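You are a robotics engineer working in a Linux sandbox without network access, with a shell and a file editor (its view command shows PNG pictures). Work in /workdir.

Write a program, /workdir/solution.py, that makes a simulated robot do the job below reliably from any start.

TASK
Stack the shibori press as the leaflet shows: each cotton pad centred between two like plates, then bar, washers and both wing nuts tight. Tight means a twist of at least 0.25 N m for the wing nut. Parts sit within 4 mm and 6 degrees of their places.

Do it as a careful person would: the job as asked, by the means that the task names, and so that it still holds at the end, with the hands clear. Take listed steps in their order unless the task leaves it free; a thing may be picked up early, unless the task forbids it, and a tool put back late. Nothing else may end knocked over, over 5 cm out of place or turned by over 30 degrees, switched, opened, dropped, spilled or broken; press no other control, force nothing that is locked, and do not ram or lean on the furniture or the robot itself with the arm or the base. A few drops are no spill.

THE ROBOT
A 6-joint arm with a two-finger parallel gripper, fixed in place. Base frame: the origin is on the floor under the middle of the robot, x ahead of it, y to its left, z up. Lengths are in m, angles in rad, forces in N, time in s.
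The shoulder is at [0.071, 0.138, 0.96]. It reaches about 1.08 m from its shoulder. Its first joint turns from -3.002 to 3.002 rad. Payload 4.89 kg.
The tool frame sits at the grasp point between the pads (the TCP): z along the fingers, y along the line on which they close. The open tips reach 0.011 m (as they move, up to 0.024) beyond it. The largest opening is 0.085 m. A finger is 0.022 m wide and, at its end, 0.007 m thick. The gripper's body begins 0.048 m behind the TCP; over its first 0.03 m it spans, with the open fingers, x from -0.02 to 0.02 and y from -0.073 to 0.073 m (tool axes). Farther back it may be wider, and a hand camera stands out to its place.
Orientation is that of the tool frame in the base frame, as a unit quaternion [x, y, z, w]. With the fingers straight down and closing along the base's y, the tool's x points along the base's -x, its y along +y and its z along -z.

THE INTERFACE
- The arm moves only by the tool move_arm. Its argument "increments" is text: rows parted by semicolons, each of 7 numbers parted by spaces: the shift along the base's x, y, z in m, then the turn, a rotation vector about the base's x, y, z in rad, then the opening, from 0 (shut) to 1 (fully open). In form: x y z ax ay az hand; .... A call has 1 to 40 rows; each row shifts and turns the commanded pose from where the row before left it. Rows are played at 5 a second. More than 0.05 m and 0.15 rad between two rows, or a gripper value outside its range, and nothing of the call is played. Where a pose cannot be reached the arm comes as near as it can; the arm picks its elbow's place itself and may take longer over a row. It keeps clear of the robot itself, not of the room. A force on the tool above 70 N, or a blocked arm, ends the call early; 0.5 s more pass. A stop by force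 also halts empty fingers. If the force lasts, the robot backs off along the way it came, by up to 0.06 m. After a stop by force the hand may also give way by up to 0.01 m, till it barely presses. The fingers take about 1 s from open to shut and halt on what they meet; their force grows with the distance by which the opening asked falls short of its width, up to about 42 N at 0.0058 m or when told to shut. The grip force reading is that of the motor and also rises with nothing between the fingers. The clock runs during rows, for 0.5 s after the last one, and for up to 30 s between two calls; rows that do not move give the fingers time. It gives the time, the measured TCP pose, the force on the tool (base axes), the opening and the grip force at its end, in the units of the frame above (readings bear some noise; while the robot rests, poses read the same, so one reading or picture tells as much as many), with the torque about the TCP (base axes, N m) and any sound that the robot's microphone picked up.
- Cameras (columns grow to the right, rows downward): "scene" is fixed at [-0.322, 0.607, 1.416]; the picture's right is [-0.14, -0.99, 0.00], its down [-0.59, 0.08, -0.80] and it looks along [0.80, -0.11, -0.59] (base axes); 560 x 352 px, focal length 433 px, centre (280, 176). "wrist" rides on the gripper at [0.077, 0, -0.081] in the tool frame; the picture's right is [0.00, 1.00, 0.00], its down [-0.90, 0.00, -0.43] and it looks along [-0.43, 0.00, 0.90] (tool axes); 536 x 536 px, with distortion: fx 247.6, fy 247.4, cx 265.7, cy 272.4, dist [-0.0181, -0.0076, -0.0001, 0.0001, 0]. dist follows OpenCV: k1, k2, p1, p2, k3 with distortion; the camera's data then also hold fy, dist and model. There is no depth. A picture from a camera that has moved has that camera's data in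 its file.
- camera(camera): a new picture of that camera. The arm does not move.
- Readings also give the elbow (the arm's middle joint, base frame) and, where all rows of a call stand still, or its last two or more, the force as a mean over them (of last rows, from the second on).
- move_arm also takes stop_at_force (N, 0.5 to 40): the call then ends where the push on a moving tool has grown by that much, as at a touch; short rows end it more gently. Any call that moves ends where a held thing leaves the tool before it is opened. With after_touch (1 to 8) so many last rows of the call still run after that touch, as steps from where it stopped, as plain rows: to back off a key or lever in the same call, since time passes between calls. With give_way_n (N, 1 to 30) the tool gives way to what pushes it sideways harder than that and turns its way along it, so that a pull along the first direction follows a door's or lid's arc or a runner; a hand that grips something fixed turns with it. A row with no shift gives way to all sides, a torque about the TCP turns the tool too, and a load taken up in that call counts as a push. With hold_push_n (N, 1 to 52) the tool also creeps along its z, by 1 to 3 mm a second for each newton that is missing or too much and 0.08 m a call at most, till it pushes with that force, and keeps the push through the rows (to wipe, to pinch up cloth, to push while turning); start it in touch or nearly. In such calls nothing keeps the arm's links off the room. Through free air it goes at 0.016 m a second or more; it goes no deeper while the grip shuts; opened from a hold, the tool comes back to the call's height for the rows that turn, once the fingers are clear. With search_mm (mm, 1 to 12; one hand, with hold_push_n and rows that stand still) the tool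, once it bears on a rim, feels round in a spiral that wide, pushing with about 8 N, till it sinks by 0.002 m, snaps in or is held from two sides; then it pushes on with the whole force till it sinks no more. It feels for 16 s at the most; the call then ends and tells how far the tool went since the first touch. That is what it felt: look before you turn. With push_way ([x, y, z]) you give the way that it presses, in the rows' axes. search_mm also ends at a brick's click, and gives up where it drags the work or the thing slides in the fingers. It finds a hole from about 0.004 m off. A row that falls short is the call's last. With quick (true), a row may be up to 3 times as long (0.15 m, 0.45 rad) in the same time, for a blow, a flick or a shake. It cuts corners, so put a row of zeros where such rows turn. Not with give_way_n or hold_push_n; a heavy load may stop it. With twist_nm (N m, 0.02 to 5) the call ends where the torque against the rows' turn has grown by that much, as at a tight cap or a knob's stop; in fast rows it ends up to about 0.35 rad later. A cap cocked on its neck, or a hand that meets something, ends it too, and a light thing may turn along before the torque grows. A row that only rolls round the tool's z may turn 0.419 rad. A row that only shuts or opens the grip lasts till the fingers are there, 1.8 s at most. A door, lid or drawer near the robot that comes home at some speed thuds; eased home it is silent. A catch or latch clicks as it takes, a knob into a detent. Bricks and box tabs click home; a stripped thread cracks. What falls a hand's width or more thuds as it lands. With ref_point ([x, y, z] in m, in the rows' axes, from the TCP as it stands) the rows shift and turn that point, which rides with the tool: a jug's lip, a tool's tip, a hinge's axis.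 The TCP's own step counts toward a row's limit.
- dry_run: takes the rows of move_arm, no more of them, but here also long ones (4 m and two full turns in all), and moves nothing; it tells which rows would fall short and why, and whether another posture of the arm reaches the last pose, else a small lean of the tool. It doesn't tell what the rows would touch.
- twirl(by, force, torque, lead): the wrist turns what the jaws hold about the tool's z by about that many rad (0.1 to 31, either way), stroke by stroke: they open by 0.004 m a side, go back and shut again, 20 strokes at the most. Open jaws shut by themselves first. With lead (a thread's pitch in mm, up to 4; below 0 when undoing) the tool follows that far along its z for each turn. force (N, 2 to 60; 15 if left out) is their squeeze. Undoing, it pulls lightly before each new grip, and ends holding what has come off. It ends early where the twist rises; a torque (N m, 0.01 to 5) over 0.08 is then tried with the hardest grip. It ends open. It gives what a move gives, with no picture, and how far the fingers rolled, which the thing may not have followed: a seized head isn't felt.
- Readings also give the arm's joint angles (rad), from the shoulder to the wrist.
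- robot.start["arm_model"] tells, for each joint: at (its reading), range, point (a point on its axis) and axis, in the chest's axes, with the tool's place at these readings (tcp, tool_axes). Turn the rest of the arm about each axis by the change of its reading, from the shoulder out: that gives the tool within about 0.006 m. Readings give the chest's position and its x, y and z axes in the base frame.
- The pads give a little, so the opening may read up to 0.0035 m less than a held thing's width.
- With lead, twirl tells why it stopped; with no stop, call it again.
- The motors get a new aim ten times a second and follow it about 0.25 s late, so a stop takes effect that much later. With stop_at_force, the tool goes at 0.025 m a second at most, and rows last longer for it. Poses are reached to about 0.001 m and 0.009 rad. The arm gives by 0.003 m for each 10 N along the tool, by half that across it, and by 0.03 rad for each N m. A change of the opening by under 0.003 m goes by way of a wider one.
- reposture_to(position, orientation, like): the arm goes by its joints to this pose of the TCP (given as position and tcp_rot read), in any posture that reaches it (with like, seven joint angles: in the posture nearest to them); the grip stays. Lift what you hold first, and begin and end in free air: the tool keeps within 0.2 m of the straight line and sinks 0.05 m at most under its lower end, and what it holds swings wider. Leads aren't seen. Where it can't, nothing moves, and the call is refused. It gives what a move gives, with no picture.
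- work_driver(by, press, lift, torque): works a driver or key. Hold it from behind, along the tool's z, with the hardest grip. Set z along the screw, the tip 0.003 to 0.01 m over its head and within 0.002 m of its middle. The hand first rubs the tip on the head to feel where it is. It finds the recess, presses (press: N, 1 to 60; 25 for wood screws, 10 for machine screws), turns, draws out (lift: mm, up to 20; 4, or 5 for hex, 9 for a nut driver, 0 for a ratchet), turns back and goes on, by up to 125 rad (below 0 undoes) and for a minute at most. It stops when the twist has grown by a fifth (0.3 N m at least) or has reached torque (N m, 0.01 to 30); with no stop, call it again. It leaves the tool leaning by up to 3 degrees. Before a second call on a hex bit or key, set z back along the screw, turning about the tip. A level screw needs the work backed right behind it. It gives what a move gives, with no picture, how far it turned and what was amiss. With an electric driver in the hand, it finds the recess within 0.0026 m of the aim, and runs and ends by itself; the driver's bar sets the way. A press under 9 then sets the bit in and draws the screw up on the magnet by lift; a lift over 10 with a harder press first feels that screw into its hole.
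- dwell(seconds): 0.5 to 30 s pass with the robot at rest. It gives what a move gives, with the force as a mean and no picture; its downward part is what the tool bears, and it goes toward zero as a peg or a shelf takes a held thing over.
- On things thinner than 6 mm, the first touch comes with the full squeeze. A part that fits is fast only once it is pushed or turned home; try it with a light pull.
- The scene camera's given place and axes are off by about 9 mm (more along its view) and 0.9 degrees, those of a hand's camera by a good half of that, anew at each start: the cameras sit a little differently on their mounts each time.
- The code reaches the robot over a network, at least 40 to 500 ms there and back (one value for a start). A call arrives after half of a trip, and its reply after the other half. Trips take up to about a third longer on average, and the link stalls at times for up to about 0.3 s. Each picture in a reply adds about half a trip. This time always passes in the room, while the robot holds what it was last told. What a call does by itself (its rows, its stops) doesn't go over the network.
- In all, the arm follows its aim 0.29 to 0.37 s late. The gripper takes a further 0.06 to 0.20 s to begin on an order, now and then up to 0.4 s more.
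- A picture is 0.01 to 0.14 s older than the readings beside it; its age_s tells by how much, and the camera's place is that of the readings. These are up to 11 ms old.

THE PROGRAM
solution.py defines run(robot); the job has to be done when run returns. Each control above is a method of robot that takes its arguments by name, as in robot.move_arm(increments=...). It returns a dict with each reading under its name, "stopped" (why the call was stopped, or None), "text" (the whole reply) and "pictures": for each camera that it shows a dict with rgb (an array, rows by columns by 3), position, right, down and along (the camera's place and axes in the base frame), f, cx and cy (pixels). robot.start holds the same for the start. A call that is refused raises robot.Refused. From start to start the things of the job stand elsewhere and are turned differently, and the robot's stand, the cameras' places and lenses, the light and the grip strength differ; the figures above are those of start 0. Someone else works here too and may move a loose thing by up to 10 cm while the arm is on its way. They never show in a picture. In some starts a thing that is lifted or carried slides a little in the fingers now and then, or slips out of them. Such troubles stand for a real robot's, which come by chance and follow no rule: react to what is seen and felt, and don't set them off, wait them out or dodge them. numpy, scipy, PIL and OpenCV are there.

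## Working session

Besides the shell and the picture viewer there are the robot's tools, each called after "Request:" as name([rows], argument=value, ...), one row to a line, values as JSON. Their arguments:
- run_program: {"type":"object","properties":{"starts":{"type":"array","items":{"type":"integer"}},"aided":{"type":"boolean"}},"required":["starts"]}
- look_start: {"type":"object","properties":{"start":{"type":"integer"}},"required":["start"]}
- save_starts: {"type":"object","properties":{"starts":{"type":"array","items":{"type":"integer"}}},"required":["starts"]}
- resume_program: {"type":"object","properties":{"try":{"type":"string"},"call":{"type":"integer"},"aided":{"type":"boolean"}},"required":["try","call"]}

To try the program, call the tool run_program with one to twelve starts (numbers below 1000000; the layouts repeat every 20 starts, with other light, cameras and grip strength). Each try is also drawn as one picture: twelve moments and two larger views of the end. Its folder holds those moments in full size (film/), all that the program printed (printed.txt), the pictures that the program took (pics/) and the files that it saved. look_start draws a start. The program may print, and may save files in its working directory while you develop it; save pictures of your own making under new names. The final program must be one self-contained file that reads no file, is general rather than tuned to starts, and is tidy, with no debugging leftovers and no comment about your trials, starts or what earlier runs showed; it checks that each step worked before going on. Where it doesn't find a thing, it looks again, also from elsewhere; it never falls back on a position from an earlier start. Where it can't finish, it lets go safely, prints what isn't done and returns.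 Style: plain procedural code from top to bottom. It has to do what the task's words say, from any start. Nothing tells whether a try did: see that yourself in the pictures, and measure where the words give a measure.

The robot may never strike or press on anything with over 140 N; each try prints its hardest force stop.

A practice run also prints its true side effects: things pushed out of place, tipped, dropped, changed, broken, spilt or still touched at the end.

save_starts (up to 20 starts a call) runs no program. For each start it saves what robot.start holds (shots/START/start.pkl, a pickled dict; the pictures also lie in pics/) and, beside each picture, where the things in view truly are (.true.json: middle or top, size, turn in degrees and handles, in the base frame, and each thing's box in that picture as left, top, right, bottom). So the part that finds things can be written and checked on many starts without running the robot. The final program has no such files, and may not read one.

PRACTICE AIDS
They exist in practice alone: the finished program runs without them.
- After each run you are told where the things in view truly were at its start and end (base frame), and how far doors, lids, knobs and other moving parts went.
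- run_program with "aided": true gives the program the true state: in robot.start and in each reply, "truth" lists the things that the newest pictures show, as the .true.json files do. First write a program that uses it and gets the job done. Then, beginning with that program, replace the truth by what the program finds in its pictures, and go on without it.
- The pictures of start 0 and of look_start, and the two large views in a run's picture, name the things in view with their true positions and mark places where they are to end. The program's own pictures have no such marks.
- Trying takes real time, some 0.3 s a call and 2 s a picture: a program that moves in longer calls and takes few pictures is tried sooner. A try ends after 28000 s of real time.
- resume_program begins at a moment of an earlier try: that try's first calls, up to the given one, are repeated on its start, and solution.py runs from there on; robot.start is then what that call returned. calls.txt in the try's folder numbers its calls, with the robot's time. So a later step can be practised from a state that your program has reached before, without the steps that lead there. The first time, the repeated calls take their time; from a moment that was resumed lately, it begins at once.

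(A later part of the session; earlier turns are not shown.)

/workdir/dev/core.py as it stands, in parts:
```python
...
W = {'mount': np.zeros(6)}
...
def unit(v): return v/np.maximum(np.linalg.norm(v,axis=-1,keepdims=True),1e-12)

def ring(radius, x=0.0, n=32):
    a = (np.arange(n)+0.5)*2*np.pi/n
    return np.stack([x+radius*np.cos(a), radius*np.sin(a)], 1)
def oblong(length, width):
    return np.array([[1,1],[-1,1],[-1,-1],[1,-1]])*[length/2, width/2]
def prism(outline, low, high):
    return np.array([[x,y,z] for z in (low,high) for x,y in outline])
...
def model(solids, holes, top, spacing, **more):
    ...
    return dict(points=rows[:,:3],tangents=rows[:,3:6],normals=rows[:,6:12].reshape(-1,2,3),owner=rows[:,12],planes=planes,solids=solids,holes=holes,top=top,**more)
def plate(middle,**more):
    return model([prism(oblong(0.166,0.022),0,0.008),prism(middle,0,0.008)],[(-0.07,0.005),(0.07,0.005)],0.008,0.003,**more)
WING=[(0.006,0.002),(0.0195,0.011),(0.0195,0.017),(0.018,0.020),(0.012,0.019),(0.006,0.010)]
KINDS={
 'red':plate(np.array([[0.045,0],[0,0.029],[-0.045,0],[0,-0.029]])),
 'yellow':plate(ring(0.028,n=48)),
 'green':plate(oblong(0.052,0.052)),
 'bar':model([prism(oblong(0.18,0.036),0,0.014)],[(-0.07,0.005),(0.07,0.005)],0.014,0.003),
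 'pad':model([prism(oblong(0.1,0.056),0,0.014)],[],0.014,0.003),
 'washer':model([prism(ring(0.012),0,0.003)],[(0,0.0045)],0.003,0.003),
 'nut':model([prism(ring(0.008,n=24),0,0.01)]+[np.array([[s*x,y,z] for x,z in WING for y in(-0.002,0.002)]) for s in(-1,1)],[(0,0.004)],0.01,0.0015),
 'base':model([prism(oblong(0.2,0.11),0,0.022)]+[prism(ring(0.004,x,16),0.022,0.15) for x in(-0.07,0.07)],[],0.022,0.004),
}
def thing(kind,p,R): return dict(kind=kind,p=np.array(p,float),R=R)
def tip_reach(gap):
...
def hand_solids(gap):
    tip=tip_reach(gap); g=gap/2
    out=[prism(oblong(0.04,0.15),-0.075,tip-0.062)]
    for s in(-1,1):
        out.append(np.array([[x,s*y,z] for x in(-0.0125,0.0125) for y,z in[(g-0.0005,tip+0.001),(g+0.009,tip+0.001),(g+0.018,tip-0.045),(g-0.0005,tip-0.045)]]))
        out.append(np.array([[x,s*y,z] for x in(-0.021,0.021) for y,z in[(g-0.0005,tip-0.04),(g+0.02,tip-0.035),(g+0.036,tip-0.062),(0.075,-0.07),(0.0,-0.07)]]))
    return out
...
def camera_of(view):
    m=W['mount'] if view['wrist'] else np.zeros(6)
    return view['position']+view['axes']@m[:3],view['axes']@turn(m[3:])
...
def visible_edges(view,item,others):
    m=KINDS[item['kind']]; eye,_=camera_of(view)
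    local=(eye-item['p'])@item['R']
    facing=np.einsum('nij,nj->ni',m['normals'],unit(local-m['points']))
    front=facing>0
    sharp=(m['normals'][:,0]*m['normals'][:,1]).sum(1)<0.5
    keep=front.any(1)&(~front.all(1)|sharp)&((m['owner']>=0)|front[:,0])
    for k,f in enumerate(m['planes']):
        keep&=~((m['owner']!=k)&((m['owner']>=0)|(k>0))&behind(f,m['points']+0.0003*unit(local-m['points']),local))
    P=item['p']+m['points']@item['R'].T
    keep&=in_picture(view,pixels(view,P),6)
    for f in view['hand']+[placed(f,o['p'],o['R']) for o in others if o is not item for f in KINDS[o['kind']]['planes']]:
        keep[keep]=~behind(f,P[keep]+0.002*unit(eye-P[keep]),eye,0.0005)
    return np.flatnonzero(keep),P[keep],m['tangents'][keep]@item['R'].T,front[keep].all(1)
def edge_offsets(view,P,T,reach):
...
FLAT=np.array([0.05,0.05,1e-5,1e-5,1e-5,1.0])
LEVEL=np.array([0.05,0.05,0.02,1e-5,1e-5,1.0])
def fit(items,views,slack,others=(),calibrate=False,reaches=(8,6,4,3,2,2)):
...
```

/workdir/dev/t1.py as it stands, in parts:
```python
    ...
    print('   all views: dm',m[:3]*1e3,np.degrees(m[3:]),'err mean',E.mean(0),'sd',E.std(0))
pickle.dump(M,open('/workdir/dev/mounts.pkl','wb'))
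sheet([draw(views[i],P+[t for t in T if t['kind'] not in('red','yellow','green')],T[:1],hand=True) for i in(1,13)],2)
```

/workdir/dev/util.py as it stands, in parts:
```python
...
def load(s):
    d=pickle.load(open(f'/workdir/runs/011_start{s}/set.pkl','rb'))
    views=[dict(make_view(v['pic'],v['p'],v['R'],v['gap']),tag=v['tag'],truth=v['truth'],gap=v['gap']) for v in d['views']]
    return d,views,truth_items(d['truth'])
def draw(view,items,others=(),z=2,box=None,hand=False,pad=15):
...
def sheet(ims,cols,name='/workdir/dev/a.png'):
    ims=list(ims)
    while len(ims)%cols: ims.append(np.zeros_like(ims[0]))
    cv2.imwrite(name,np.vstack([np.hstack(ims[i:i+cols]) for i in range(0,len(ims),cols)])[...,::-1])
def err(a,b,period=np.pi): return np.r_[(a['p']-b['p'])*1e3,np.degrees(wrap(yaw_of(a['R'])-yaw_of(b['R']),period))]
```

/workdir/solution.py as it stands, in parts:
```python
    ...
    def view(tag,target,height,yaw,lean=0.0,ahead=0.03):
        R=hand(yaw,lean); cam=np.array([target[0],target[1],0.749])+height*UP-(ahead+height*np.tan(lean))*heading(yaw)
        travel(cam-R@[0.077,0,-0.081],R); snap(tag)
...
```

View /workdir/dev/a.png

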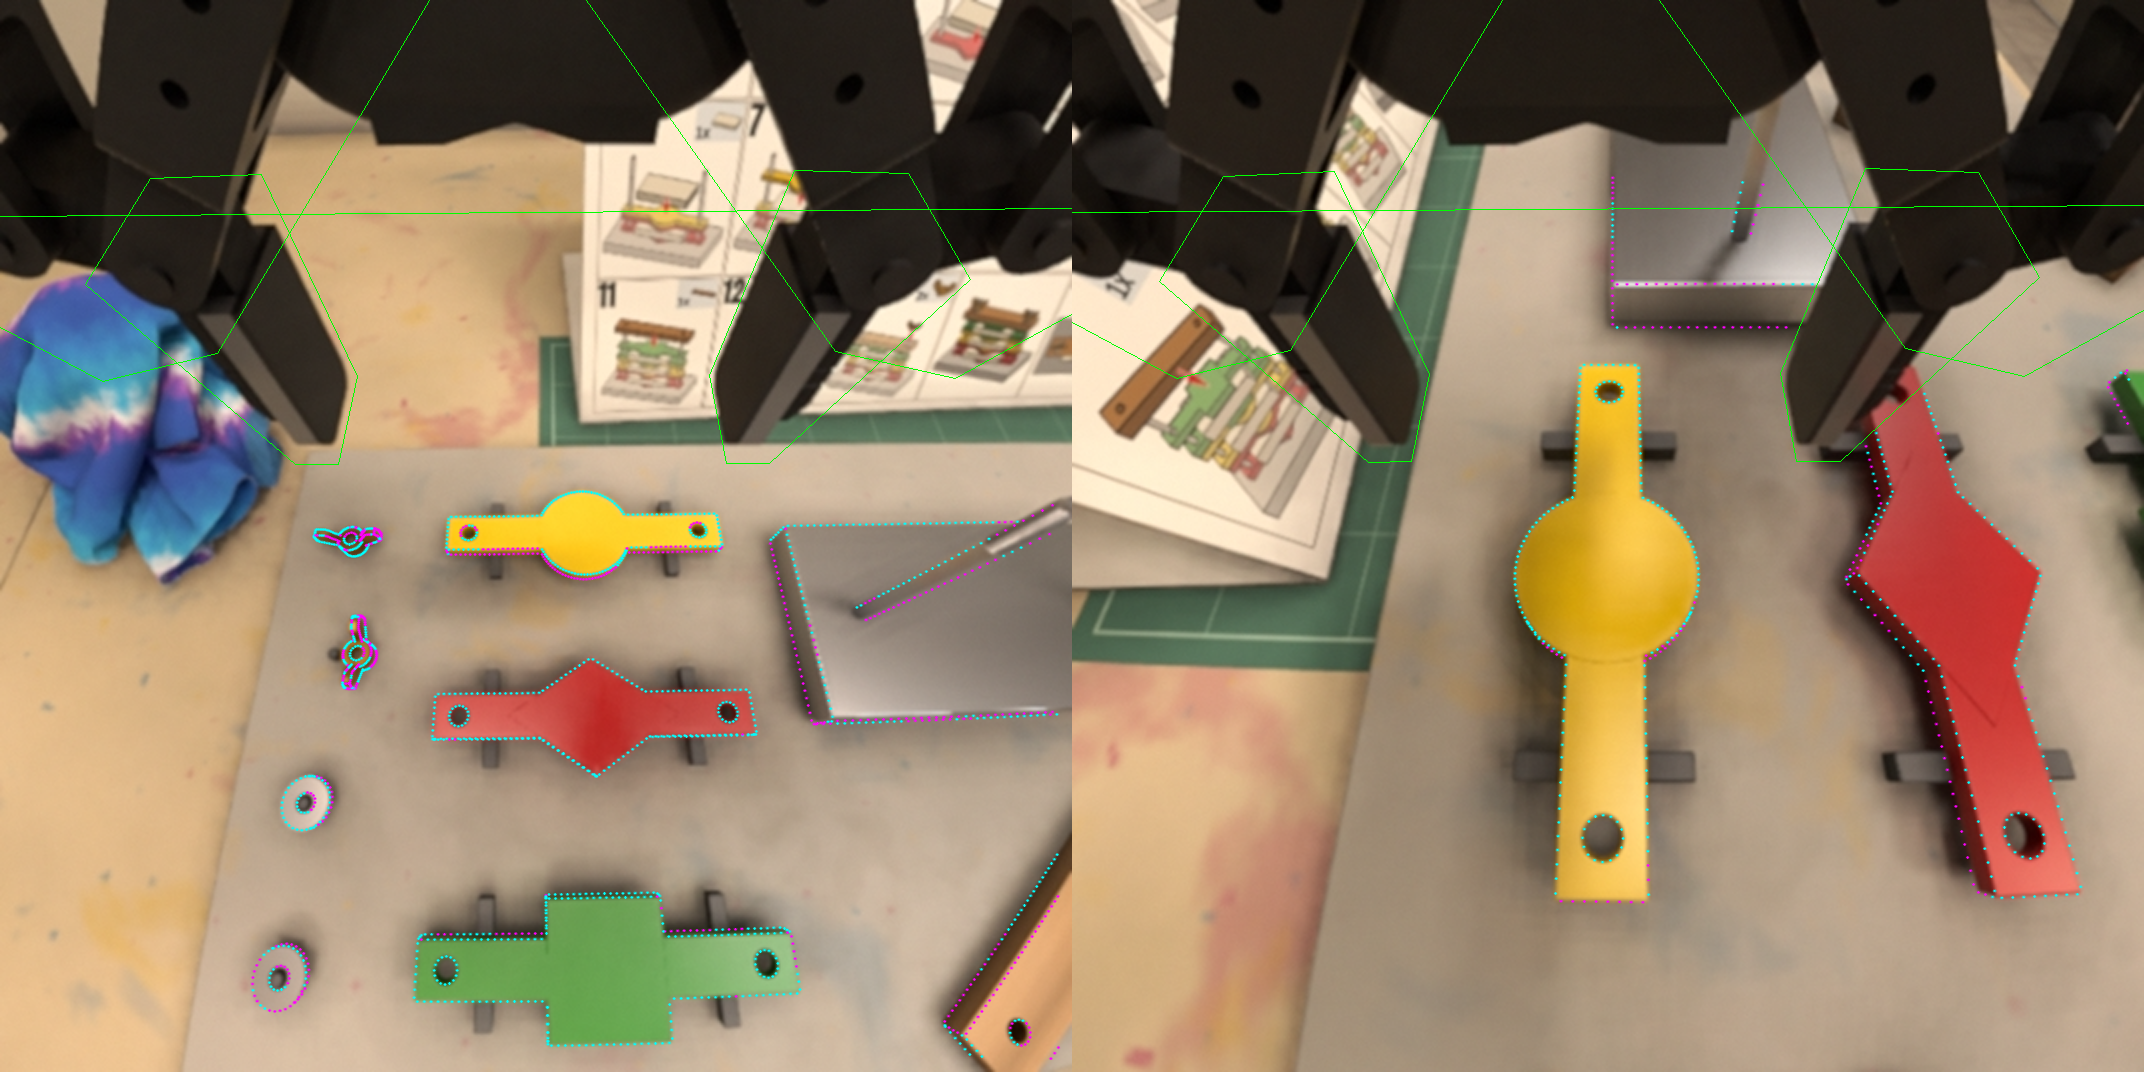

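```bash
cd /workdir/dev; cat > t2.py <<'E'
from util import *
from collections import defaultdict
M=pickle.load(open('mounts.pkl','rb'))
acc=defaultdict(list); lens=[]
for s in S:
    d,views,T=load(s); W['mount']=M[s].copy()
    P=[dict(t) for t in T if t['kind'] in('red','yellow','green')]
    fit(P,views,LEVEL,T[:1],True,(3,3,2,2,2))
    M[s]=W['mount'].copy()
    O=[dict(t) for t in T if t['kind'] not in('red','yellow','green')]
    fit(O,views,LEVEL,O[:1],False,(3,3,2,2,2))
    print(s,W['mount']*1e3)
    E0=np.mean([err(a,b) for a,b in zip(P,[t for t in T if t['kind'] in('red','yellow','green')])],0)
    print('   ',' '.join('%s%s %.2f'%(o['kind'],np.round(err(o,t)-E0*[1,1,0,0],1),o['support']) for o,t in zip(O,[t for t in T if t['kind'] not in('red','yellow','green')])))
    for it in P+O:
        m=KINDS[it['kind']]
        for v in views:
            idx,Pw,Tw,cr=visible_edges(v,it,O[:1])
            if len(idx)<8: continue
            G,o,w=edge_offsets(v,Pw,Tw,2)
            n=m['normals'][idx].sum(1)*[1,1,0]; n=unit(n)@it['R'].T
            sg=(G*n).sum(1)
            eye,_=camera_of(v); dist=np.linalg.norm(Pw-eye,axis=1)
            for i in range(len(idx)):
                if w[i]<0.3 or abs(sg[i])<100: continue
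                z=m['points'][idx[i],2]
                typ='hole' if m['owner'][idx[i]]<0 else 'rod' if it['kind']=='base' and m['owner'][idx[i]]>0 else 'crease' if cr[i] else 'bottom' if z<1e-4 else 'top'
                acc[it['kind'],typ,'near' if dist[i]<0.2 else 'far'].append((o[i]*np.sign(sg[i]),o[i]/sg[i]*1e3))
pickle.dump(M,open('mounts.pkl','wb'))
for k in sorted(acc):
    a=np.array(acc[k]); print(k,len(a),'px %.2f  mm %.2f  mad px %.2f'%(*np.median(a,0),np.median(abs(a[:,0]-np.median(a[:,0])))))
E
python3 t2.py
```

```text
0 [ 1.35  2.8   6.32 -8.04 -2.44 -8.39]
    base[ 0.   0.2 -1.   0.3] 0.55 pad[ 0.1 -0.6 -0.8  0. ] 0.65 pad[ 0.5  0.9 -1.1  0.1] 0.69 pad[ 0.4 -0.2 -0.6  0.2] 0.63 bar[ 0.3  0.3  0.1 -0. ] 0.76 washer[-0.4 -0.1  0.2 -2.9] 0.66 washer[0.2 0.4 0.2 1.9] 0.68 nut[-0.1  0.   0.3 -0.2] 0.60 nut[-0.4 -0.1  0.4 -0.5] 0.63
1 [ 1.89 -1.13  5.42  4.47 -0.26 10.39]
    base[ 0.3 -0.3 -0.8  0.4] 0.58 pad[ 0.   0.3 -0.4  0.1] 0.71 pad[ 0.8  0.1 -0.7  0.1] 0.73 pad[ 0.3  0.6 -0.4 -0.1] 0.68 bar[ 0.  -0.1  0.1 -0. ] 0.79 washer[0.4 0.6 0.4 1.7] 0.73 washer[-0.2 -0.   0.3 -7. ] 0.75 nut[-0.1 -0.1  0.4 -0.5] 0.63 nut[ 0.3  0.3  0.6 -0.7] 0.65
2 [ 1.61  1.78 -3.23  4.24  7.83  0.23]
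    base[-0.2 -0.4 -0.9  0.5] 0.58 pad[ 0.2 -0.2 -0.4  0.1] 0.63 pad[ 0.  -0.3 -0.4  0. ] 0.69 pad[0.7 0.5 0.1 0.1] 0.64 bar[0.2 0.2 0.1 0.2] 0.79 washer[ -0.4   0.3   0.1 -12.8] 0.70 washer[ 0.2 -0.1 -0.1 13.7] 0.73 nut[ 0.2 -0.2  0.1 -0.4] 0.63 nut[-0.3  0.2  0.2 -0.5] 0.63
5 [ 0.09  4.   14.77  2.15  5.75  6.87]
    base[ 0.1 -0.2 -1.  -0.4] 0.62 pad[ 0.1 -0.6 -0.8  0.2] 0.66 pad[-0.5 -1.  -0.6  0.1] 0.67 pad[ 1.   0.5 -0.8  0. ] 0.67 bar[-0.3 -0.4 -0.4 -0.4] 0.80 washer[-0.2  0.2 -0.3  0.2] 0.67 washer[ 0.2 -0.4 -0.1 -1.5] 0.71 nut[ 0.3 -0.3 -0.2 -0. ] 0.61 nut[-0.1  0.1 -0.4  0.4] 0.60
7 [-2.82 -0.39 -2.55  1.12  8.88 -3.66]
    base[-0.   0.2 -0.5  0.1] 0.53 pad[ 0.2 -0.6 -0.9  0. ] 0.59 pad[ 0.8 -0.2 -0.4  0.5] 0.63 pad[ 0.2 -0.3 -0.3  0.1] 0.59 bar[ 0.3  0.3  0.1 -0. ] 0.73 washer[0.7 0.  0.3 9.4] 0.61 washer[0.2 0.3 0.2 6.1] 0.65 nut[ 0.2  0.4  0.3 -0.4] 0.56 nut[-0.4 -0.3  0.4 -0.9] 0.58
10 [-0.23 -4.47 -1.84 -4.63  0.74 -9.63]
    base[-0.   0.1 -0.3  0.1] 0.55 pad[-0.3 -1.  -0.   0.1] 0.68 pad[-0.8 -0.5 -0.1  0.1] 0.68 pad[ 0.1 -0.6  0.4  0.1] 0.63 bar[ 0.5  0.2  0.2 -0. ] 0.79 washer[-0.3 -0.1  0.1  5.7] 0.67 washer[ 0.1  0.4  0.3 -0.7] 0.71 nut[ 0.2  0.4  0.5 -0.5] 0.62 nut[ 0.7  0.3  0.3 -0.2] 0.60
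12 [2.4  1.44 2.16 0.82 2.93 2.85]
    base[ 0.3  0.3 -1.3  0.5] 0.52 pad[-0.4  0.1 -1.   0.1] 0.63 pad[ 0.1 -0.  -0.7  0.2] 0.65 pad[0.6 0.8 0.1 0. ] 0.60 bar[-0.3 -0.5 -0.3 -0. ] 0.76 washer[-0.1  0.2  0.2  8.6] 0.65 washer[ 0.3 -0.4  0.1  1.5] 0.70 nut[ 0.4 -0.4  0.  -0.2] 0.60 nut[-0.1  0.1 -0.1 -0.5] 0.61
13 [ 1.92 -9.63 -3.41 -2.02 -3.37  0.84]
    base[-0.2 -0.1 -0.8 -0.1] 0.53 pad[-1.  -1.1 -0.6 -0.1] 0.68 pad[-0.5 -0.7 -0.5 -0. ] 0.69 pad[ 0.4  0.9 -0.3 -0. ] 0.66 bar[ 0.   0.3 -0.2 -0.1] 0.75 washer[-0.5  0.2  0.3 -5.6] 0.61 washer[-0.  -0.3  0.3 -6. ] 0.68 nut[ 0.4  0.1  0.3 -0.1] 0.59 nut[-0.3  0.1  0.5 -0.5] 0.60
14 [ 1.14  4.5  -6.38 -6.45  4.36 -2.64]
    base[-0.2  0.1 -0.6 -0.2] 0.60 pad[ 0.6 -0.4 -0.7  0.1] 0.64 pad[ 0.4  0.5  0.  -0. ] 0.64 pad[1.  0.1 0.2 0.2] 0.66 bar[-0.4 -0.5  0.5 -0.3] 0.79 washer[ -0.1  -0.1   0.8 -14.4] 0.71 washer[0.4 0.4 0.7 6.8] 0.75 nut[ 0.4  0.4  0.8 -0.7] 0.63 nut[-0.2 -0.4  0.6  0.9] 0.61
19 [-2.82  3.46  5.   -3.33  6.58 -1.31]
    base[ 0.3  0.3 -1.1 -0.3] 0.50 pad[-0.2  0.2 -1.4 -0.3] 0.61 pad[ 0.4 -0.1 -1.1 -0.2] 0.67 pad[-0.6 -0.1 -0.9 -0.3] 0.61 bar[-0.2 -0.4 -0.3 -0.4] 0.71 washer[-0.1 -0.2  0.   8.1] 0.58 washer[-0.2 -0.4  0.  11.1] 0.60 nut[-0.3  0.3  0.2  0.6] 0.57 nut[-0.  -0.5  0.  -0.7] 0.54
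('bar', 'bottom', 'far') 6263 px -0.19  mm -0.19  mad px 0.22
('bar', 'crease', 'far') 6171 px -0.05  mm -0.05  mad px 0.15
('bar', 'hole', 'far') 2772 px 0.22  mm 0.26  mad px 0.17
('bar', 'hole', 'near') 314 px -0.00  mm -0.00  mad px 0.27
('bar', 'top', 'far') 7332 px -0.24  mm -0.28  mad px 0.22
('bar', 'top', 'near') 1295 px -0.42  mm -0.25  mad px 0.29
('base', 'bottom', 'far') 5063 px -0.10  mm -0.12  mad px 0.69
('base', 'bottom', 'near') 120 px -1.62  mm -1.04  mad px 0.57
('base', 'crease', 'far') 4917 px -0.44  mm -0.57  mad px 0.60
('base', 'crease', 'near') 269 px -1.46  mm -0.89  mad px 0.56
('base', 'rod', 'far') 9181 px -0.31  mm -0.32  mad px 0.23
('base', 'rod', 'near') 4114 px -0.33  mm -0.19  mad px 0.34
('base', 'top', 'far') 11700 px -0.26  mm -0.38  mad px 0.53
('base', 'top', 'near') 49 px -0.26  mm -0.10  mad px 0.42
('green', 'bottom', 'far') 9257 px -0.39  mm -0.41  mad px 0.43
('green', 'bottom', 'near') 1473 px -0.49  mm -0.25  mad px 0.32
('green', 'crease', 'far') 10098 px -0.07  mm -0.08  mad px 0.21
('green', 'crease', 'near') 1735 px -0.15  mm -0.08  mad px 0.27
('green', 'hole', 'far') 4908 px 0.15  mm 0.17  mad px 0.19
('green', 'hole', 'near') 852 px -0.18  mm -0.10  mad px 0.37
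('green', 'top', 'far') 14518 px -0.15  mm -0.18  mad px 0.21
('green', 'top', 'near') 2740 px -0.25  mm -0.15  mad px 0.37
('nut', 'bottom', 'far') 3122 px -0.18  mm -0.26  mad px 0.16
('nut', 'bottom', 'near') 894 px -0.13  mm -0.08  mad px 0.16
('nut', 'crease', 'far') 5567 px 0.11  mm 0.14  mad px 0.41
('nut', 'crease', 'near') 2342 px -0.02  mm -0.01  mad px 0.29
('nut', 'hole', 'far') 1909 px -0.08  mm -0.09  mad px 0.26
('nut', 'hole', 'near') 857 px -0.27  mm -0.17  mad px 0.21
('nut', 'top', 'far') 11853 px -0.12  mm -0.16  mad px 0.33
('nut', 'top', 'near') 4436 px -0.16  mm -0.10  mad px 0.53
('pad', 'bottom', 'far') 6777 px -0.12  mm -0.21  mad px 0.49
('pad', 'bottom', 'near') 573 px -0.69  mm -0.42  mad px 0.68
('pad', 'crease', 'far') 7085 px -0.13  mm -0.20  mad px 0.19
('pad', 'crease', 'near') 673 px -0.11  mm -0.06  mad px 0.31
('pad', 'top', 'far') 9808 px -0.24  mm -0.34  mad px 0.34
('pad', 'top', 'near') 2314 px -0.52  mm -0.34  mad px 0.39
('red', 'bottom', 'far') 8575 px -0.56  mm -0.60  mad px 0.40
('red', 'bottom', 'near') 2291 px -0.81  mm -0.52  mad px 0.32
('red', 'crease', 'far') 9496 px -0.04  mm -0.04  mad px 0.22
('red', 'crease', 'near') 2781 px -0.17  mm -0.11  mad px 0.26
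('red', 'hole', 'far') 5101 px 0.17  mm 0.18  mad px 0.20
('red', 'hole', 'near') 1180 px -0.00  mm -0.00  mad px 0.26
('red', 'top', 'far') 14681 px -0.19  mm -0.21  mad px 0.19
('red', 'top', 'near') 2444 px -0.23  mm -0.14  mad px 0.22
('washer', 'bottom', 'far') 1323 px -0.37  mm -0.53  mad px 0.47
('washer', 'bottom', 'near') 609 px -0.69  mm -0.44  mad px 0.60
('washer', 'crease', 'far') 1237 px 0.21  mm 0.20  mad px 0.33
('washer', 'crease', 'near') 605 px 0.05  mm 0.03  mad px 0.16
('washer', 'hole', 'far') 1401 px 0.19  mm 0.20  mad px 0.27
('washer', 'hole', 'near') 821 px 0.44  mm 0.25  mad px 0.20
('washer', 'top', 'far') 1553 px -0.08  mm -0.13  mad px 0.16
('washer', 'top', 'near') 999 px 0.05  mm 0.03  mad px 0.19
('yellow', 'bottom', 'far') 12580 px -0.73  mm -0.86  mad px 0.48
('yellow', 'bottom', 'near') 1263 px -0.96  mm -0.68  mad px 0.29
('yellow', 'crease', 'far') 14874 px 0.04  mm 0.05  mad px 0.19
('yellow', 'crease', 'near') 1643 px -0.15  mm -0.10  mad px 0.27
('yellow', 'hole', 'far') 5929 px 0.30  mm 0.38  mad px 0.16
('yellow', 'hole', 'near') 768 px 0.07  mm 0.04  mad px 0.21
('yellow', 'top', 'far') 18363 px -0.09  mm -0.11  mad px 0.15
('yellow', 'top', 'near') 2040 px -0.19  mm -0.12  mad px 0.22
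```

```bash
cd /workdir/dev; cat > t3.py <<'E'
from util import *
M=pickle.load(open('mounts.pkl','rb'))
ims=[]
for s in [0,7,14]:
    d,views,T=load(s); W['mount']=M[s].copy()
    b=dict(T[0]); fit([b],views[8:12],LEVEL,(),False,(3,3,2,2,2))
    for i in(8,9,11): ims.append(draw(views[i],[b],(),2,(700,620)))
sheet(ims,3)
E
python3 t3.py
```

```text
(no output)
```

View /workdir/dev/a.png

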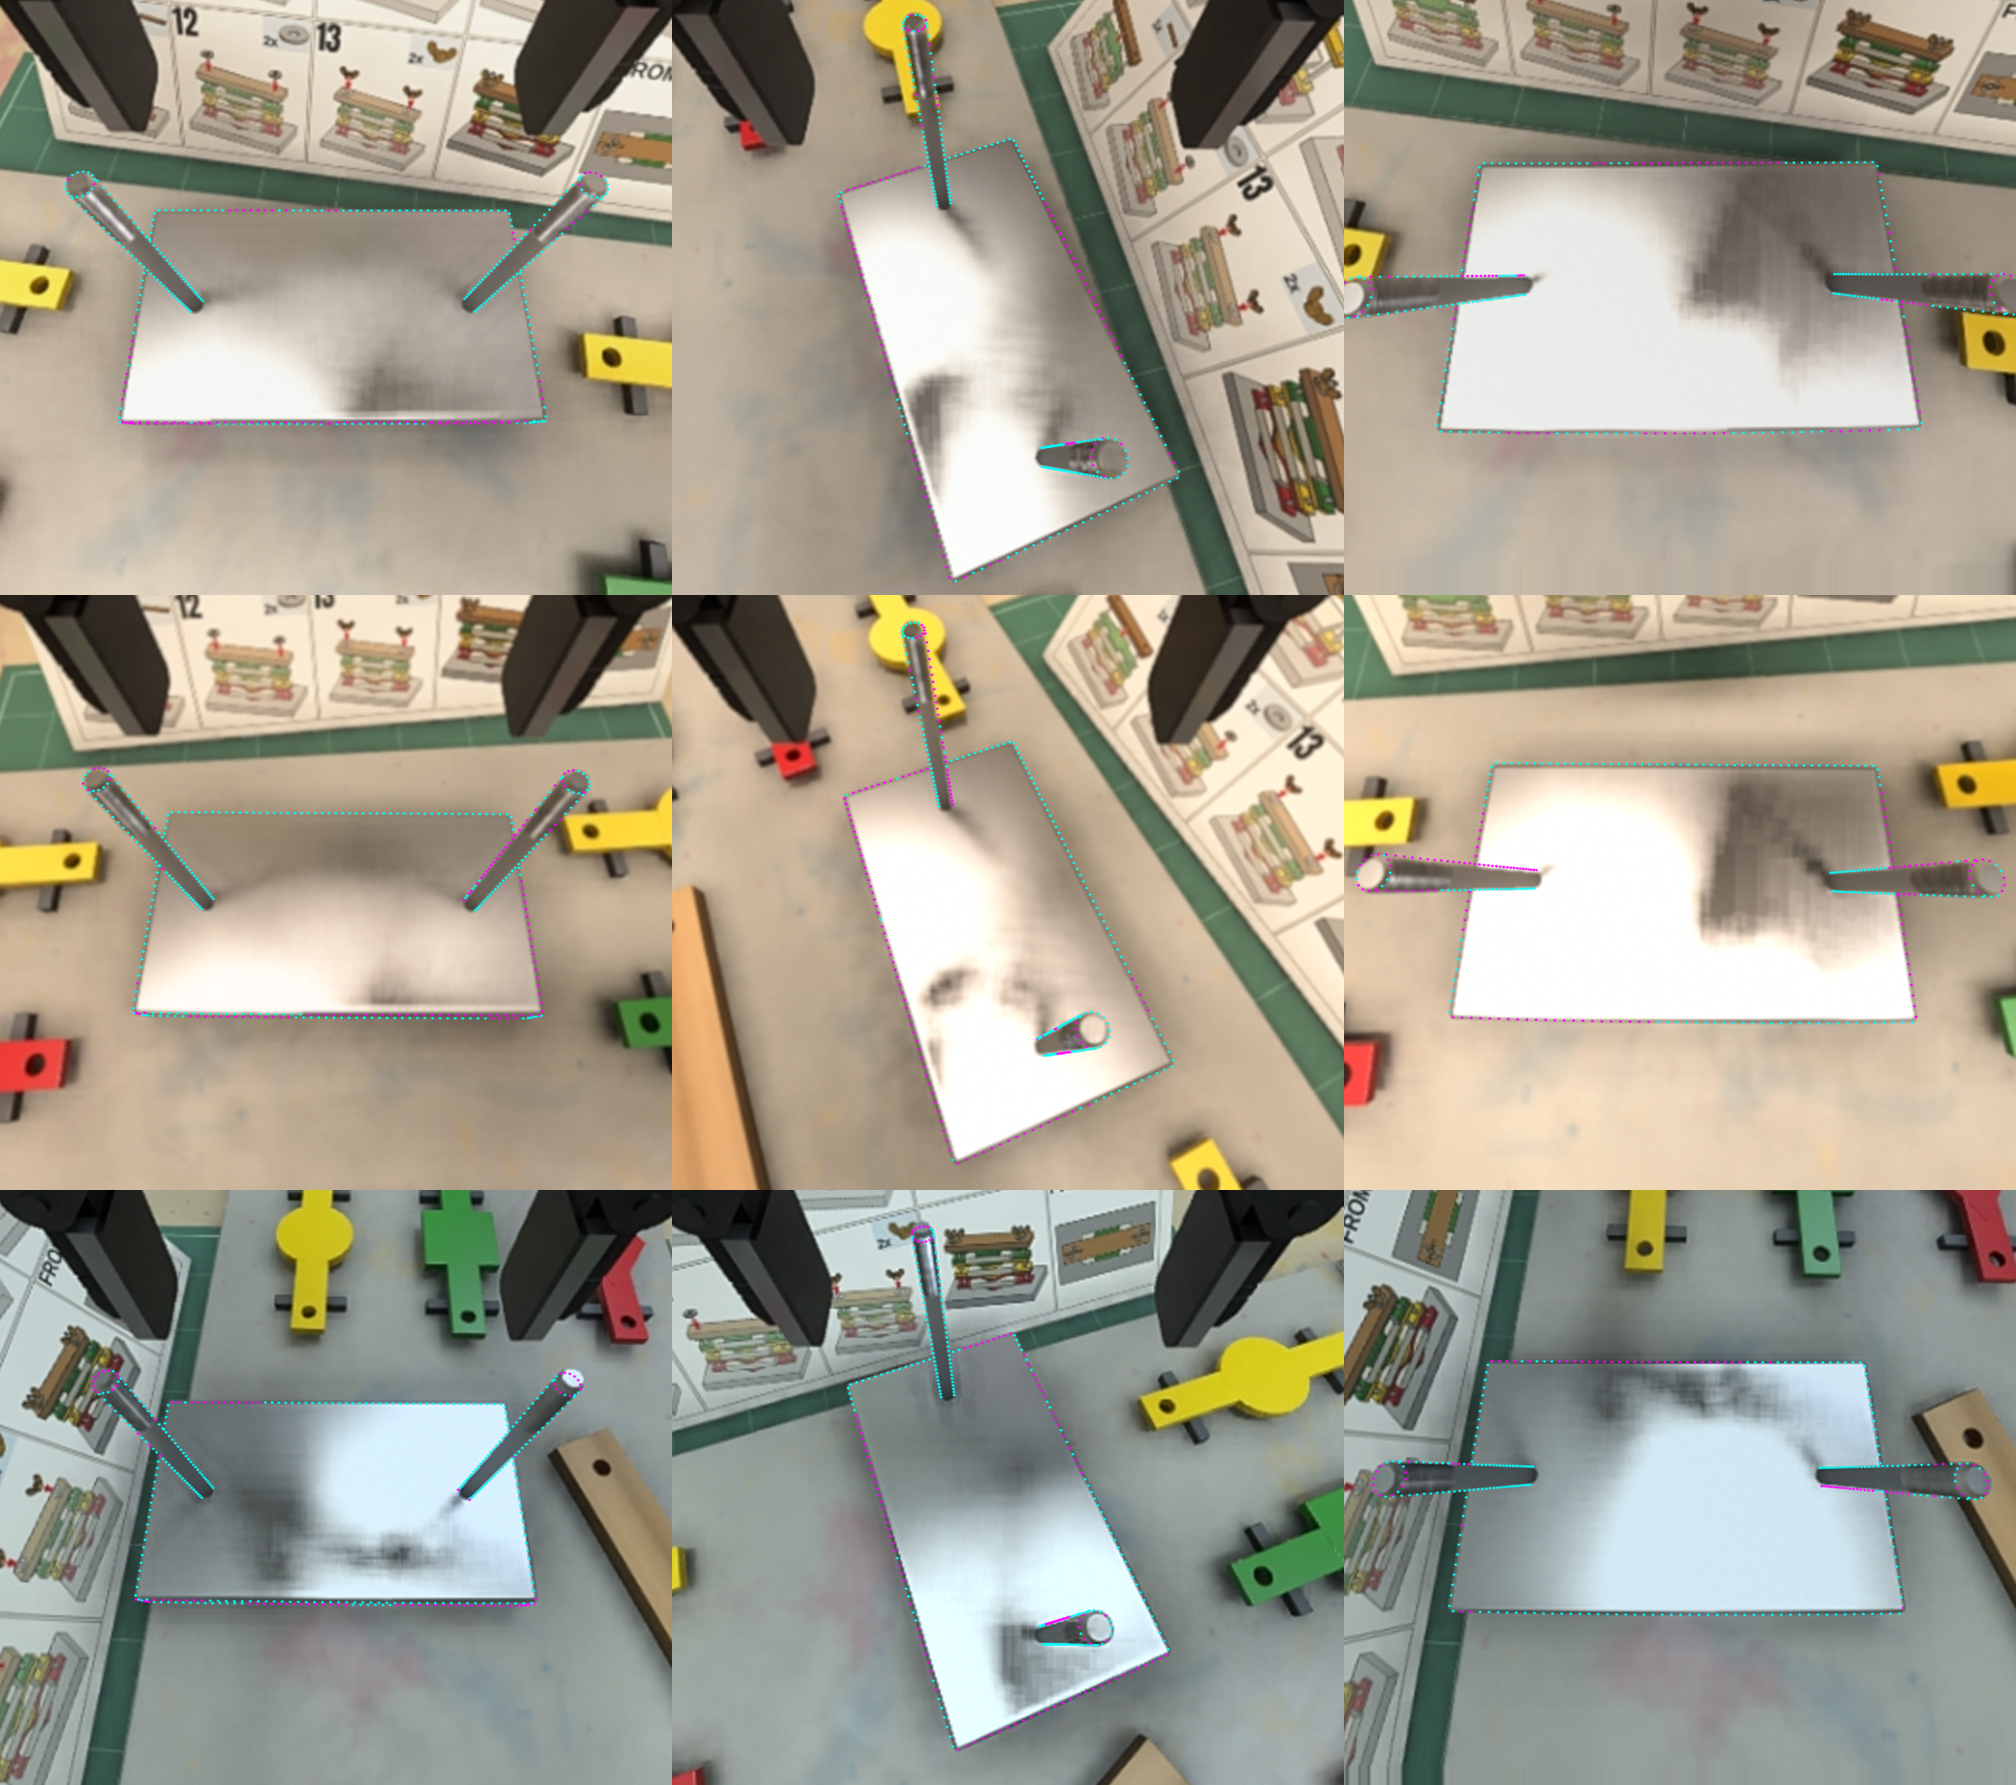

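```bash
cd /workdir/dev; python3 - <<'E'
import re
s=open('core.py').read()
a=s.index('def plate('); b=s.index('def thing(')
s=s[:a]+'''def plate(middle,**more):
    return model([prism(oblong(0.1657,0.0217),0.0004,0.008),prism(middle,0.0004,0.008)],[(-0.07,0.005),(0.07,0.005)],0.008,0.003,**more)
WING=[(0.006,0.002),(0.0193,0.011),(0.0193,0.017),(0.018,0.020),(0.012,0.019),(0.006,0.010)]
KINDS={
 'red':plate(np.array([[0.0447,0],[0,0.0288],[-0.0447,0],[0,-0.0288]])),
 'yellow':plate(ring(0.0279,n=48)),
 'green':plate(oblong(0.0517,0.0517)),
 'bar':model([prism(oblong(0.1796,0.0356),0,0.014)],[(-0.07,0.005),(0.07,0.005)],0.014,0.003),
 'pad':model([prism(oblong(0.0993,0.0553),0,0.0137)],[],0.0137,0.003),
 'washer':model([prism(ring(0.012),0.0004,0.003)],[(0,0.0043)],0.003,0.003),
 'nut':model([prism(ring(0.008,n=24),0,0.01)]+[np.array([[s*x,y,z] for x,z in WING for y in(-0.002,0.002)]) for s in(-1,1)],[(0,0.0041)],0.01,0.0015),
 'base':model([prism(oblong(0.1992,0.1092),0,0.0214)]+[prism(ring(0.0038,x,16),0.0214,0.1494) for x in(-0.07,0.07)],[],0.0214,0.004),
}
'''+s[b:]
s=s.replace('''    P=item['p']+m['points']@item['R'].T
''','''    thin=facing.max(1)*m['top']*view['f']/np.linalg.norm(local-m['points'],axis=1)<3
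    keep&=~(thin&(m['normals'][:,:,2].min(1)<-0.99))
    P=item['p']+m['points']@item['R'].T
''')
s=s.replace("prism(oblong(0.04,0.15),-0.075,tip-0.062)","prism(oblong(0.04,0.15),-0.075,-0.055)")
open('core.py','w').write(s)
E
python3 t2.py | awk 'NR>20 || NR%2==0' | cut -c1-250
cat > t4.py <<'E'
from util import *
M=pickle.load(open('mounts.pkl','rb'))
for s in S:
    d,views,T=load(s); W['mount']=M[s].copy()
    b=dict(T[0]); fit([b],views[:12],LEVEL,(),False,(3,3,2,2,2))
    out=[]
    for sub in([8],[9],[10],[11],[8,9,10],[0],[7]):
        c=dict(b); c['p']=c['p']+[0.001,0.001,0]; fit([c],[views[i] for i in sub],FLAT,(),False,(6,3,2,2,2)); out.append(err(c,b)[[0,1,3]])
    print(s,*out)
E
python3 t4.py
```

```text
    base[ 0.   0.1 -0.   0.3] 0.60 pad[ 0.1 -0.3 -0.6  0. ] 0.74 pad[-0.3  0.5 -0.4 -0. ] 0.75 pad[-0.  -0.4 -0.4  0.2] 0.72 bar[ 0.3  0.3 -0.  -0. ] 0.78 washer[-0.3 -0.2 -0.1 -3.5] 0.73 washer[ 0.2  0.4 -0.1  5.6] 0.77 nut[-0.   0.   0.1 -0.2] 0.61
    base[ 0.2 -0.2 -0.   0.4] 0.61 pad[-0.3  0.2 -0.3 -0.1] 0.78 pad[ 0.6  0.1 -0.3  0. ] 0.79 pad[-0.4  0.  -0.1  0. ] 0.76 bar[ 0.1  0.  -0.  -0. ] 0.82 washer[ 0.4  0.5  0.2 -0.9] 0.77 washer[-0.2 -0.1  0.2 -1.4] 0.82 nut[-0.1 -0.1  0.3 -0.5] 0.64
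    base[-0.2 -0.4 -0.4  0.5] 0.59 pad[-0.2 -0.2 -0.1  0. ] 0.74 pad[-0.8 -0.7  0.  -0. ] 0.80 pad[0.3 0.2 0.2 0. ] 0.72 bar[ 0.2  0.2 -0.1  0.2] 0.83 washer[ -0.4   0.2   0.  -10.9] 0.76 washer[ 0.2 -0.2 -0.3 -1.2] 0.78 nut[ 0.3 -0.3 -0.1 -0.5] 0.62
    base[ 0.  -0.2 -0.3 -0.4] 0.63 pad[ 0.2 -0.1 -0.6  0.1] 0.76 pad[-0.4 -0.5 -0.4  0. ] 0.77 pad[ 0.5  0.3 -0.5  0. ] 0.75 bar[-0.3 -0.4 -0.6 -0.4] 0.83 washer[-0.2  0.2 -0.6 -2.1] 0.74 washer[ 0.2 -0.3 -0.3 -0.3] 0.76 nut[ 0.4 -0.4 -0.3 -0.1] 0.61
    base[-0.1  0.1  0.2  0.2] 0.59 pad[-0.1 -0.5 -0.2  0.1] 0.68 pad[ 0.6  0.  -0.2  0.5] 0.72 pad[-0.3 -0.4  0.2  0.1] 0.68 bar[ 0.4  0.3  0.1 -0. ] 0.75 washer[  0.7  -0.1   0.1 -12.8] 0.66 washer[ 0.2  0.3  0.2 -3.6] 0.73 nut[ 0.2  0.3  0.2 -0.4] 
    base[0.  0.  0.4 0.1] 0.59 pad[-0.2 -0.5  0.1  0.1] 0.77 pad[-0.2  0.5  0.1  0. ] 0.81 pad[-0.3 -0.6  0.6 -0. ] 0.72 bar[ 0.5  0.3 -0.  -0. ] 0.82 washer[-0.3 -0.2 -0.2  7.1] 0.72 washer[ 0.1  0.4  0.1 12.1] 0.75 nut[ 0.2  0.4  0.3 -0.5] 0.61 nut
    base[ 0.1  0.4 -0.1  0.5] 0.56 pad[-0.8  0.1 -0.3  0.1] 0.71 pad[-0.6 -0.5 -0.  -0.1] 0.72 pad[ 0.5  0.2 -0.1 -0.1] 0.66 bar[-0.4 -0.4 -0.3 -0. ] 0.78 washer[-0.1  0.1  0.1  2. ] 0.71 washer[ 0.3 -0.5  0.1 -1.2] 0.79 nut[ 0.4 -0.4 -0.  -0.2] 0.60
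    base[-0.4 -0.1  0.3 -0.1] 0.57 pad[-0.9 -0.7 -0.3 -0. ] 0.76 pad[-0.3 -0.2  0.  -0.1] 0.79 pad[-0.3  0.6  0.1 -0. ] 0.75 bar[ 0.   0.4 -0.2 -0.1] 0.78 washer[ -0.5   0.2  -0.  -10. ] 0.68 washer[-0.  -0.3  0.1 -3.1] 0.75 nut[ 0.4  0.   0.1 -0. ] 
    base[-0.3  0.2  0.2 -0.3] 0.64 pad[ 0.2 -0.5  0.2  0. ] 0.73 pad[-0.   0.5  0.4  0.1] 0.74 pad[0.5 0.1 0.7 0.1] 0.75 bar[-0.4 -0.3  0.5 -0.3] 0.83 washer[-0.1 -0.2  0.6 -8.9] 0.78 washer[0.4 0.3 0.6 3.3] 0.80 nut[ 0.4  0.4  0.7 -0.7] 0.63 nut[-0.
    base[ 0.2  0.3 -0.8 -0.3] 0.57 pad[-0.6  0.1 -0.6 -0.2] 0.72 pad[-0.3 -0.6 -0.7 -0.4] 0.71 pad[-0.9 -0.4 -0.6 -0.3] 0.68 bar[-0.1 -0.4 -0.5 -0.4] 0.74 washer[-0.2 -0.4 -0.2  0.4] 0.66 washer[-0.2 -0.3 -0.2 17.9] 0.70 nut[-0.3  0.3 -0.   0.6] 0.57
('bar', 'bottom', 'far') 3534 px -0.18  mm -0.19  mad px 0.17
('bar', 'crease', 'far') 6206 px 0.06  mm 0.06  mad px 0.15
('bar', 'hole', 'far') 2784 px 0.21  mm 0.24  mad px 0.16
('bar', 'hole', 'near') 314 px -0.04  mm -0.03  mad px 0.30
('bar', 'top', 'far') 7540 px -0.00  mm -0.00  mad px 0.20
('bar', 'top', 'near') 1298 px -0.14  mm -0.08  mad px 0.22
('base', 'bottom', 'far') 3102 px 0.28  mm 0.39  mad px 0.98
('base', 'bottom', 'near') 141 px -0.57  mm -0.36  mad px 0.35
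('base', 'crease', 'far') 5090 px -0.17  mm -0.22  mad px 0.54
('base', 'crease', 'near') 270 px -0.41  mm -0.27  mad px 0.40
('base', 'rod', 'far') 9309 px -0.13  mm -0.13  mad px 0.20
('base', 'rod', 'near') 4192 px -0.04  mm -0.02  mad px 0.34
('base', 'top', 'far') 11957 px -0.27  mm -0.41  mad px 0.61
('base', 'top', 'near') 49 px 0.12  mm 0.05  mad px 0.27
('green', 'crease', 'far') 10287 px 0.01  mm 0.01  mad px 0.20
('green', 'crease', 'near') 1734 px 0.02  mm 0.01  mad px 0.24
('green', 'hole', 'far') 4934 px 0.14  mm 0.16  mad px 0.19
('green', 'hole', 'near') 853 px -0.16  mm -0.08  mad px 0.32
('green', 'top', 'far') 15688 px -0.01  mm -0.01  mad px 0.22
('green', 'top', 'near') 3796 px -0.04  mm -0.03  mad px 0.31
('nut', 'bottom', 'far') 1240 px -0.22  mm -0.27  mad px 0.14
('nut', 'bottom', 'near') 548 px -0.12  mm -0.08  mad px 0.14
('nut', 'crease', 'far') 5817 px 0.11  mm 0.15  mad px 0.40
('nut', 'crease', 'near') 2404 px -0.04  mm -0.03  mad px 0.29
('nut', 'hole', 'far') 1995 px 0.01  mm 0.01  mad px 0.27
('nut', 'hole', 'near') 855 px -0.11  mm -0.07  mad px 0.20
('nut', 'top', 'far') 12437 px -0.10  mm -0.14  mad px 0.32
('nut', 'top', 'near') 4474 px -0.15  mm -0.10  mad px 0.50
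('pad', 'bottom', 'far') 4822 px 0.11  mm 0.20  mad px 0.43
('pad', 'bottom', 'near') 129 px -0.74  mm -0.62  mad px 0.34
('pad', 'crease', 'far') 7223 px -0.01  mm -0.01  mad px 0.19
('pad', 'crease', 'near') 714 px -0.16  mm -0.08  mad px 0.34
('pad', 'top', 'far') 10428 px -0.03  mm -0.04  mad px 0.24
('pad', 'top', 'near') 2404 px -0.06  mm -0.04  mad px 0.19
('red', 'crease', 'far') 9650 px 0.04  mm 0.05  mad px 0.22
('red', 'crease', 'near') 2782 px 0.04  mm 0.03  mad px 0.24
('red', 'hole', 'far') 5137 px 0.16  mm 0.18  mad px 0.19
('red', 'hole', 'near') 1180 px -0.01  mm -0.01  mad px 0.24
('red', 'top', 'far') 16192 px -0.04  mm -0.04  mad px 0.20
('red', 'top', 'near') 3752 px -0.09  mm -0.05  mad px 0.25
('washer', 'crease', 'far') 1266 px 0.19  mm 0.19  mad px 0.32
('washer', 'crease', 'near') 607 px 0.03  mm 0.02  mad px 0.18
('washer', 'hole', 'far') 1428 px 0.02  mm 0.02  mad px 0.25
('washer', 'hole', 'near') 818 px 0.12  mm 0.07  mad px 0.20
('washer', 'top', 'far') 1557 px -0.06  mm -0.09  mad px 0.16
('washer', 'top', 'near') 991 px 0.07  mm 0.04  mad px 0.18
('yellow', 'crease', 'far') 15084 px 0.15  mm 0.18  mad px 0.20
('yellow', 'crease', 'near') 1640 px 0.06  mm 0.04  mad px 0.29
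('yellow', 'hole', 'far') 6085 px 0.31  mm 0.39  mad px 0.17
('yellow', 'hole', 'near') 769 px 0.07  mm 0.04  mad px 0.22
('yellow', 'top', 'far') 20346 px -0.01  mm -0.02  mad px 0.17
('yellow', 'top', 'near') 2867 px -0.12  mm -0.08  mad px 0.26
0 [ 0.34 -0.28  0.33] [ 0.09 -0.02 -0.01] [-0.17  0.4  -0.35] [ 0.75 -0.57 -0.01] [-0.09  0.05 -0.12] [ 0.13 -0.14 -0.06] [ 0.57 -0.69  0.48]
1 [ 0.28  0.31 -0.35] [ 0.54 -0.67  0.57] [ 0.21 -0.02 -0.13] [0.16 0.16 0.15] [ 0.06  0.03 -0.08] [1.07 0.04 0.39] [-0.02 -0.45  0.14]
2 [ 0.27 -0.    0.41] [-0.43 -0.24 -0.44] [ 0.09  0.51 -0.42] [ 0.66 -0.08 -0.04] [-0.1   0.13 -0.02] [ 0.43  0.23 -0.25] [0.93 0.11 0.06]
5 [-0.24  0.46 -0.3 ] [0.   0.15 0.03] [ 0.1   0.35 -0.2 ] [-0.47  0.57  0.11] [-0.05  0.22 -0.11] [ 0.56 -0.41  0.4 ] [ 0.65 -1.07  0.31]
7 [-0.11  0.14 -0.18] [0.4  0.61 0.35] [ 0.24  0.3  -0.34] [-0.18  0.04  0.06] [ 0.03  0.22 -0.14] [ 0.78 -0.09  0.35] [ 0.13 -0.42  0.06]
10 [ 0.45 -0.2   0.36] [0.3  0.56 0.47] [ 0.16  0.4  -0.37] [ 0.69 -0.52  0.1 ] [-0.08  0.1  -0.14] [ 0.37  0.15 -0.22] [ 0.74 -0.6   0.39]
12 [-0.59  0.54 -0.34] [0.81 0.16 0.44] [-0.42  0.59 -0.4 ] [ 0.29 -0.44  0.04] [-0.45  0.46 -0.3 ] [ 0.46 -0.4   0.39] [ 0.39 -0.78  0.  ]
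13 [-0.17 -0.03 -0.03] [0.35 0.52 0.46] [ 0.63  0.35 -0.45] [ 0.02 -0.07  0.09] [-0.04 -0.02  0.02] [0.61 0.16 0.18] [ 0.61 -1.04  0.06]
14 [ 0.27  0.21 -0.31] [-0.12  0.33 -0.31] [ 0.51 -0.11 -0.41] [0.05 0.08 0.08] [ 0.07  0.09 -0.13] [ 1.03 -0.03  0.3 ] [ 0.41  0.43 -0.27]
19 [ 0.21 -0.1   0.18] [ 0.26 -0.07  0.38] [-0.17  0.24 -0.39] [-0.56  0.7   0.09] [ 0.04 -0.04  0.11] [ 0.24 -0.07  0.25] [-0.65  0.26  0.18]
```

```bash
cd /workdir/dev; python3 - <<'E'
s=open('core.py').read()
s=s.replace(''' 'base':model(''',''' 'rods':model([prism(ring(0.0038,x,16),0.0214,0.1494) for x in(-0.07,0.07)],[],0.0214,0.003),
 'base':model(''')
open('core.py','w').write(s)
E
cat > t4.py <<'E'
from util import *
M=pickle.load(open('mounts.pkl','rb'))
for s in S:
    d,views,T=load(s); W['mount']=M[s].copy()
    b0=dict(T[0]); fit([b0],views[:12],LEVEL,(),False,(3,3,2,2,2))
    b=dict(b0,kind='rods'); fit([b],views[:12],LEVEL,(),False,(3,3,2,2,2))
    out=[]
    for sub in([8],[9],[10],[11],[8,9,10],[0],[7]):
        c=dict(b); c['p']=c['p']+[0.001,0.001,0]; fit([c],[views[i] for i in sub],FLAT,(),False,(6,3,2,2,2)); out.append(err(c,b)[[0,1,3]])
    print(s,err(b,b0),'%.4f %.2f'%(b['p'][2],b['support']),*out)
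E
python3 t4.py
```

```text
0 [-0.04 -0.05 -0.01 -0.  ] 0.7485 0.73 [-0.03  0.03 -0.01] [0.09 0.01 0.03] [-0.12 -0.01 -0.11] [-0.06  0.1   0.05] [-0.08  0.01 -0.07] [ 0.23 -0.17  0.14] [-0.42  0.26 -0.35]
1 [ 0.07 -0.23  0.27  0.12] 0.7488 0.76 [-0.02 -0.21  0.19] [ 0.38 -0.45  0.41] [-0.13  0.17 -0.1 ] [ 0.04 -0.12  0.03] [-0.03  0.09 -0.07] [ 1.04 -0.44  0.87] [-0.16 -0.53  0.06]
2 [-0.12  0.03  0.65 -0.03] 0.7491 0.73 [ 0.15 -0.06  0.26] [-0.22 -0.1  -0.21] [ 0.1   0.03 -0.06] [ 0.35 -0.04 -0.  ] [-0.02  0.02  0.02] [ 0.45  0.43 -0.57] [-0.75  0.36 -0.28]
5 [-0.02 -0.04 -0.05  0.03] 0.7482 0.76 [-0.07  0.17 -0.08] [-0.03  0.18  0.01] [-0.03 -0.38  0.17] [-0.1   0.1   0.03] [ 0.    0.11 -0.03] [ 0.24 -0.47  0.29] [ 0.08 -0.18  0.01]
7 [-0.07 -0.1   0.22  0.04] 0.7488 0.71 [ 0.05 -0.02  0.  ] [0.09 0.39 0.17] [ 0.04  0.05 -0.18] [-0.06  0.09  0.03] [-0.04  0.11 -0.14] [ 0.26 -0.14  0.09] [ 0.   -0.22  0.  ]
10 [-0.04 -0.06 -0.01  0.02] 0.7488 0.72 [-0.07  0.13 -0.21] [-0.09  0.18 -0.03] [-0.01  0.02 -0.05] [-0.12  0.02  0.05] [-0.04  0.07 -0.1 ] [ 0.19 -0.3   0.08] [-0.11  0.03  0.03]
12 [-0.31  0.01  0.99 -0.  ] 0.7489 0.67 [0.07 0.   0.15] [0.49 0.03 0.1 ] [-0.19  0.45 -0.41] [-0.12  0.21  0.06] [-0.18  0.23 -0.2 ] [ 0.81 -0.76  0.79] [ 0.47 -0.68  0.02]
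13 [-0.1  -0.07  0.17  0.03] 0.7487 0.70 [-0.12 -0.01 -0.05] [0.1  0.05 0.07] [ 0.14  0.14 -0.11] [ 0.1  -0.06  0.03] [-0.    0.    0.02] [ 0.78 -0.57  0.93] [ 0.63 -0.89  0.03]
14 [ 0.01 -0.09  0.54  0.05] 0.7494 0.77 [-0.07 -0.07  0.07] [-0.02 -0.03 -0.04] [ 0.06  0.16 -0.04] [0.35 0.38 0.04] [ 0.03  0.07 -0.07] [0.57 0.07 0.15] [-0.34 -0.5   0.17]
19 [-0.18 -0.07  1.25 -0.03] 0.7485 0.67 [-0.11  0.12 -0.08] [-0.02 -0.1   0.14] [-0.05 -0.01 -0.22] [0.04 0.19 0.05] [-0.05 -0.05  0.  ] [ 0.45 -0.54  0.66] [ 0.14 -0.43 -0.04]
```

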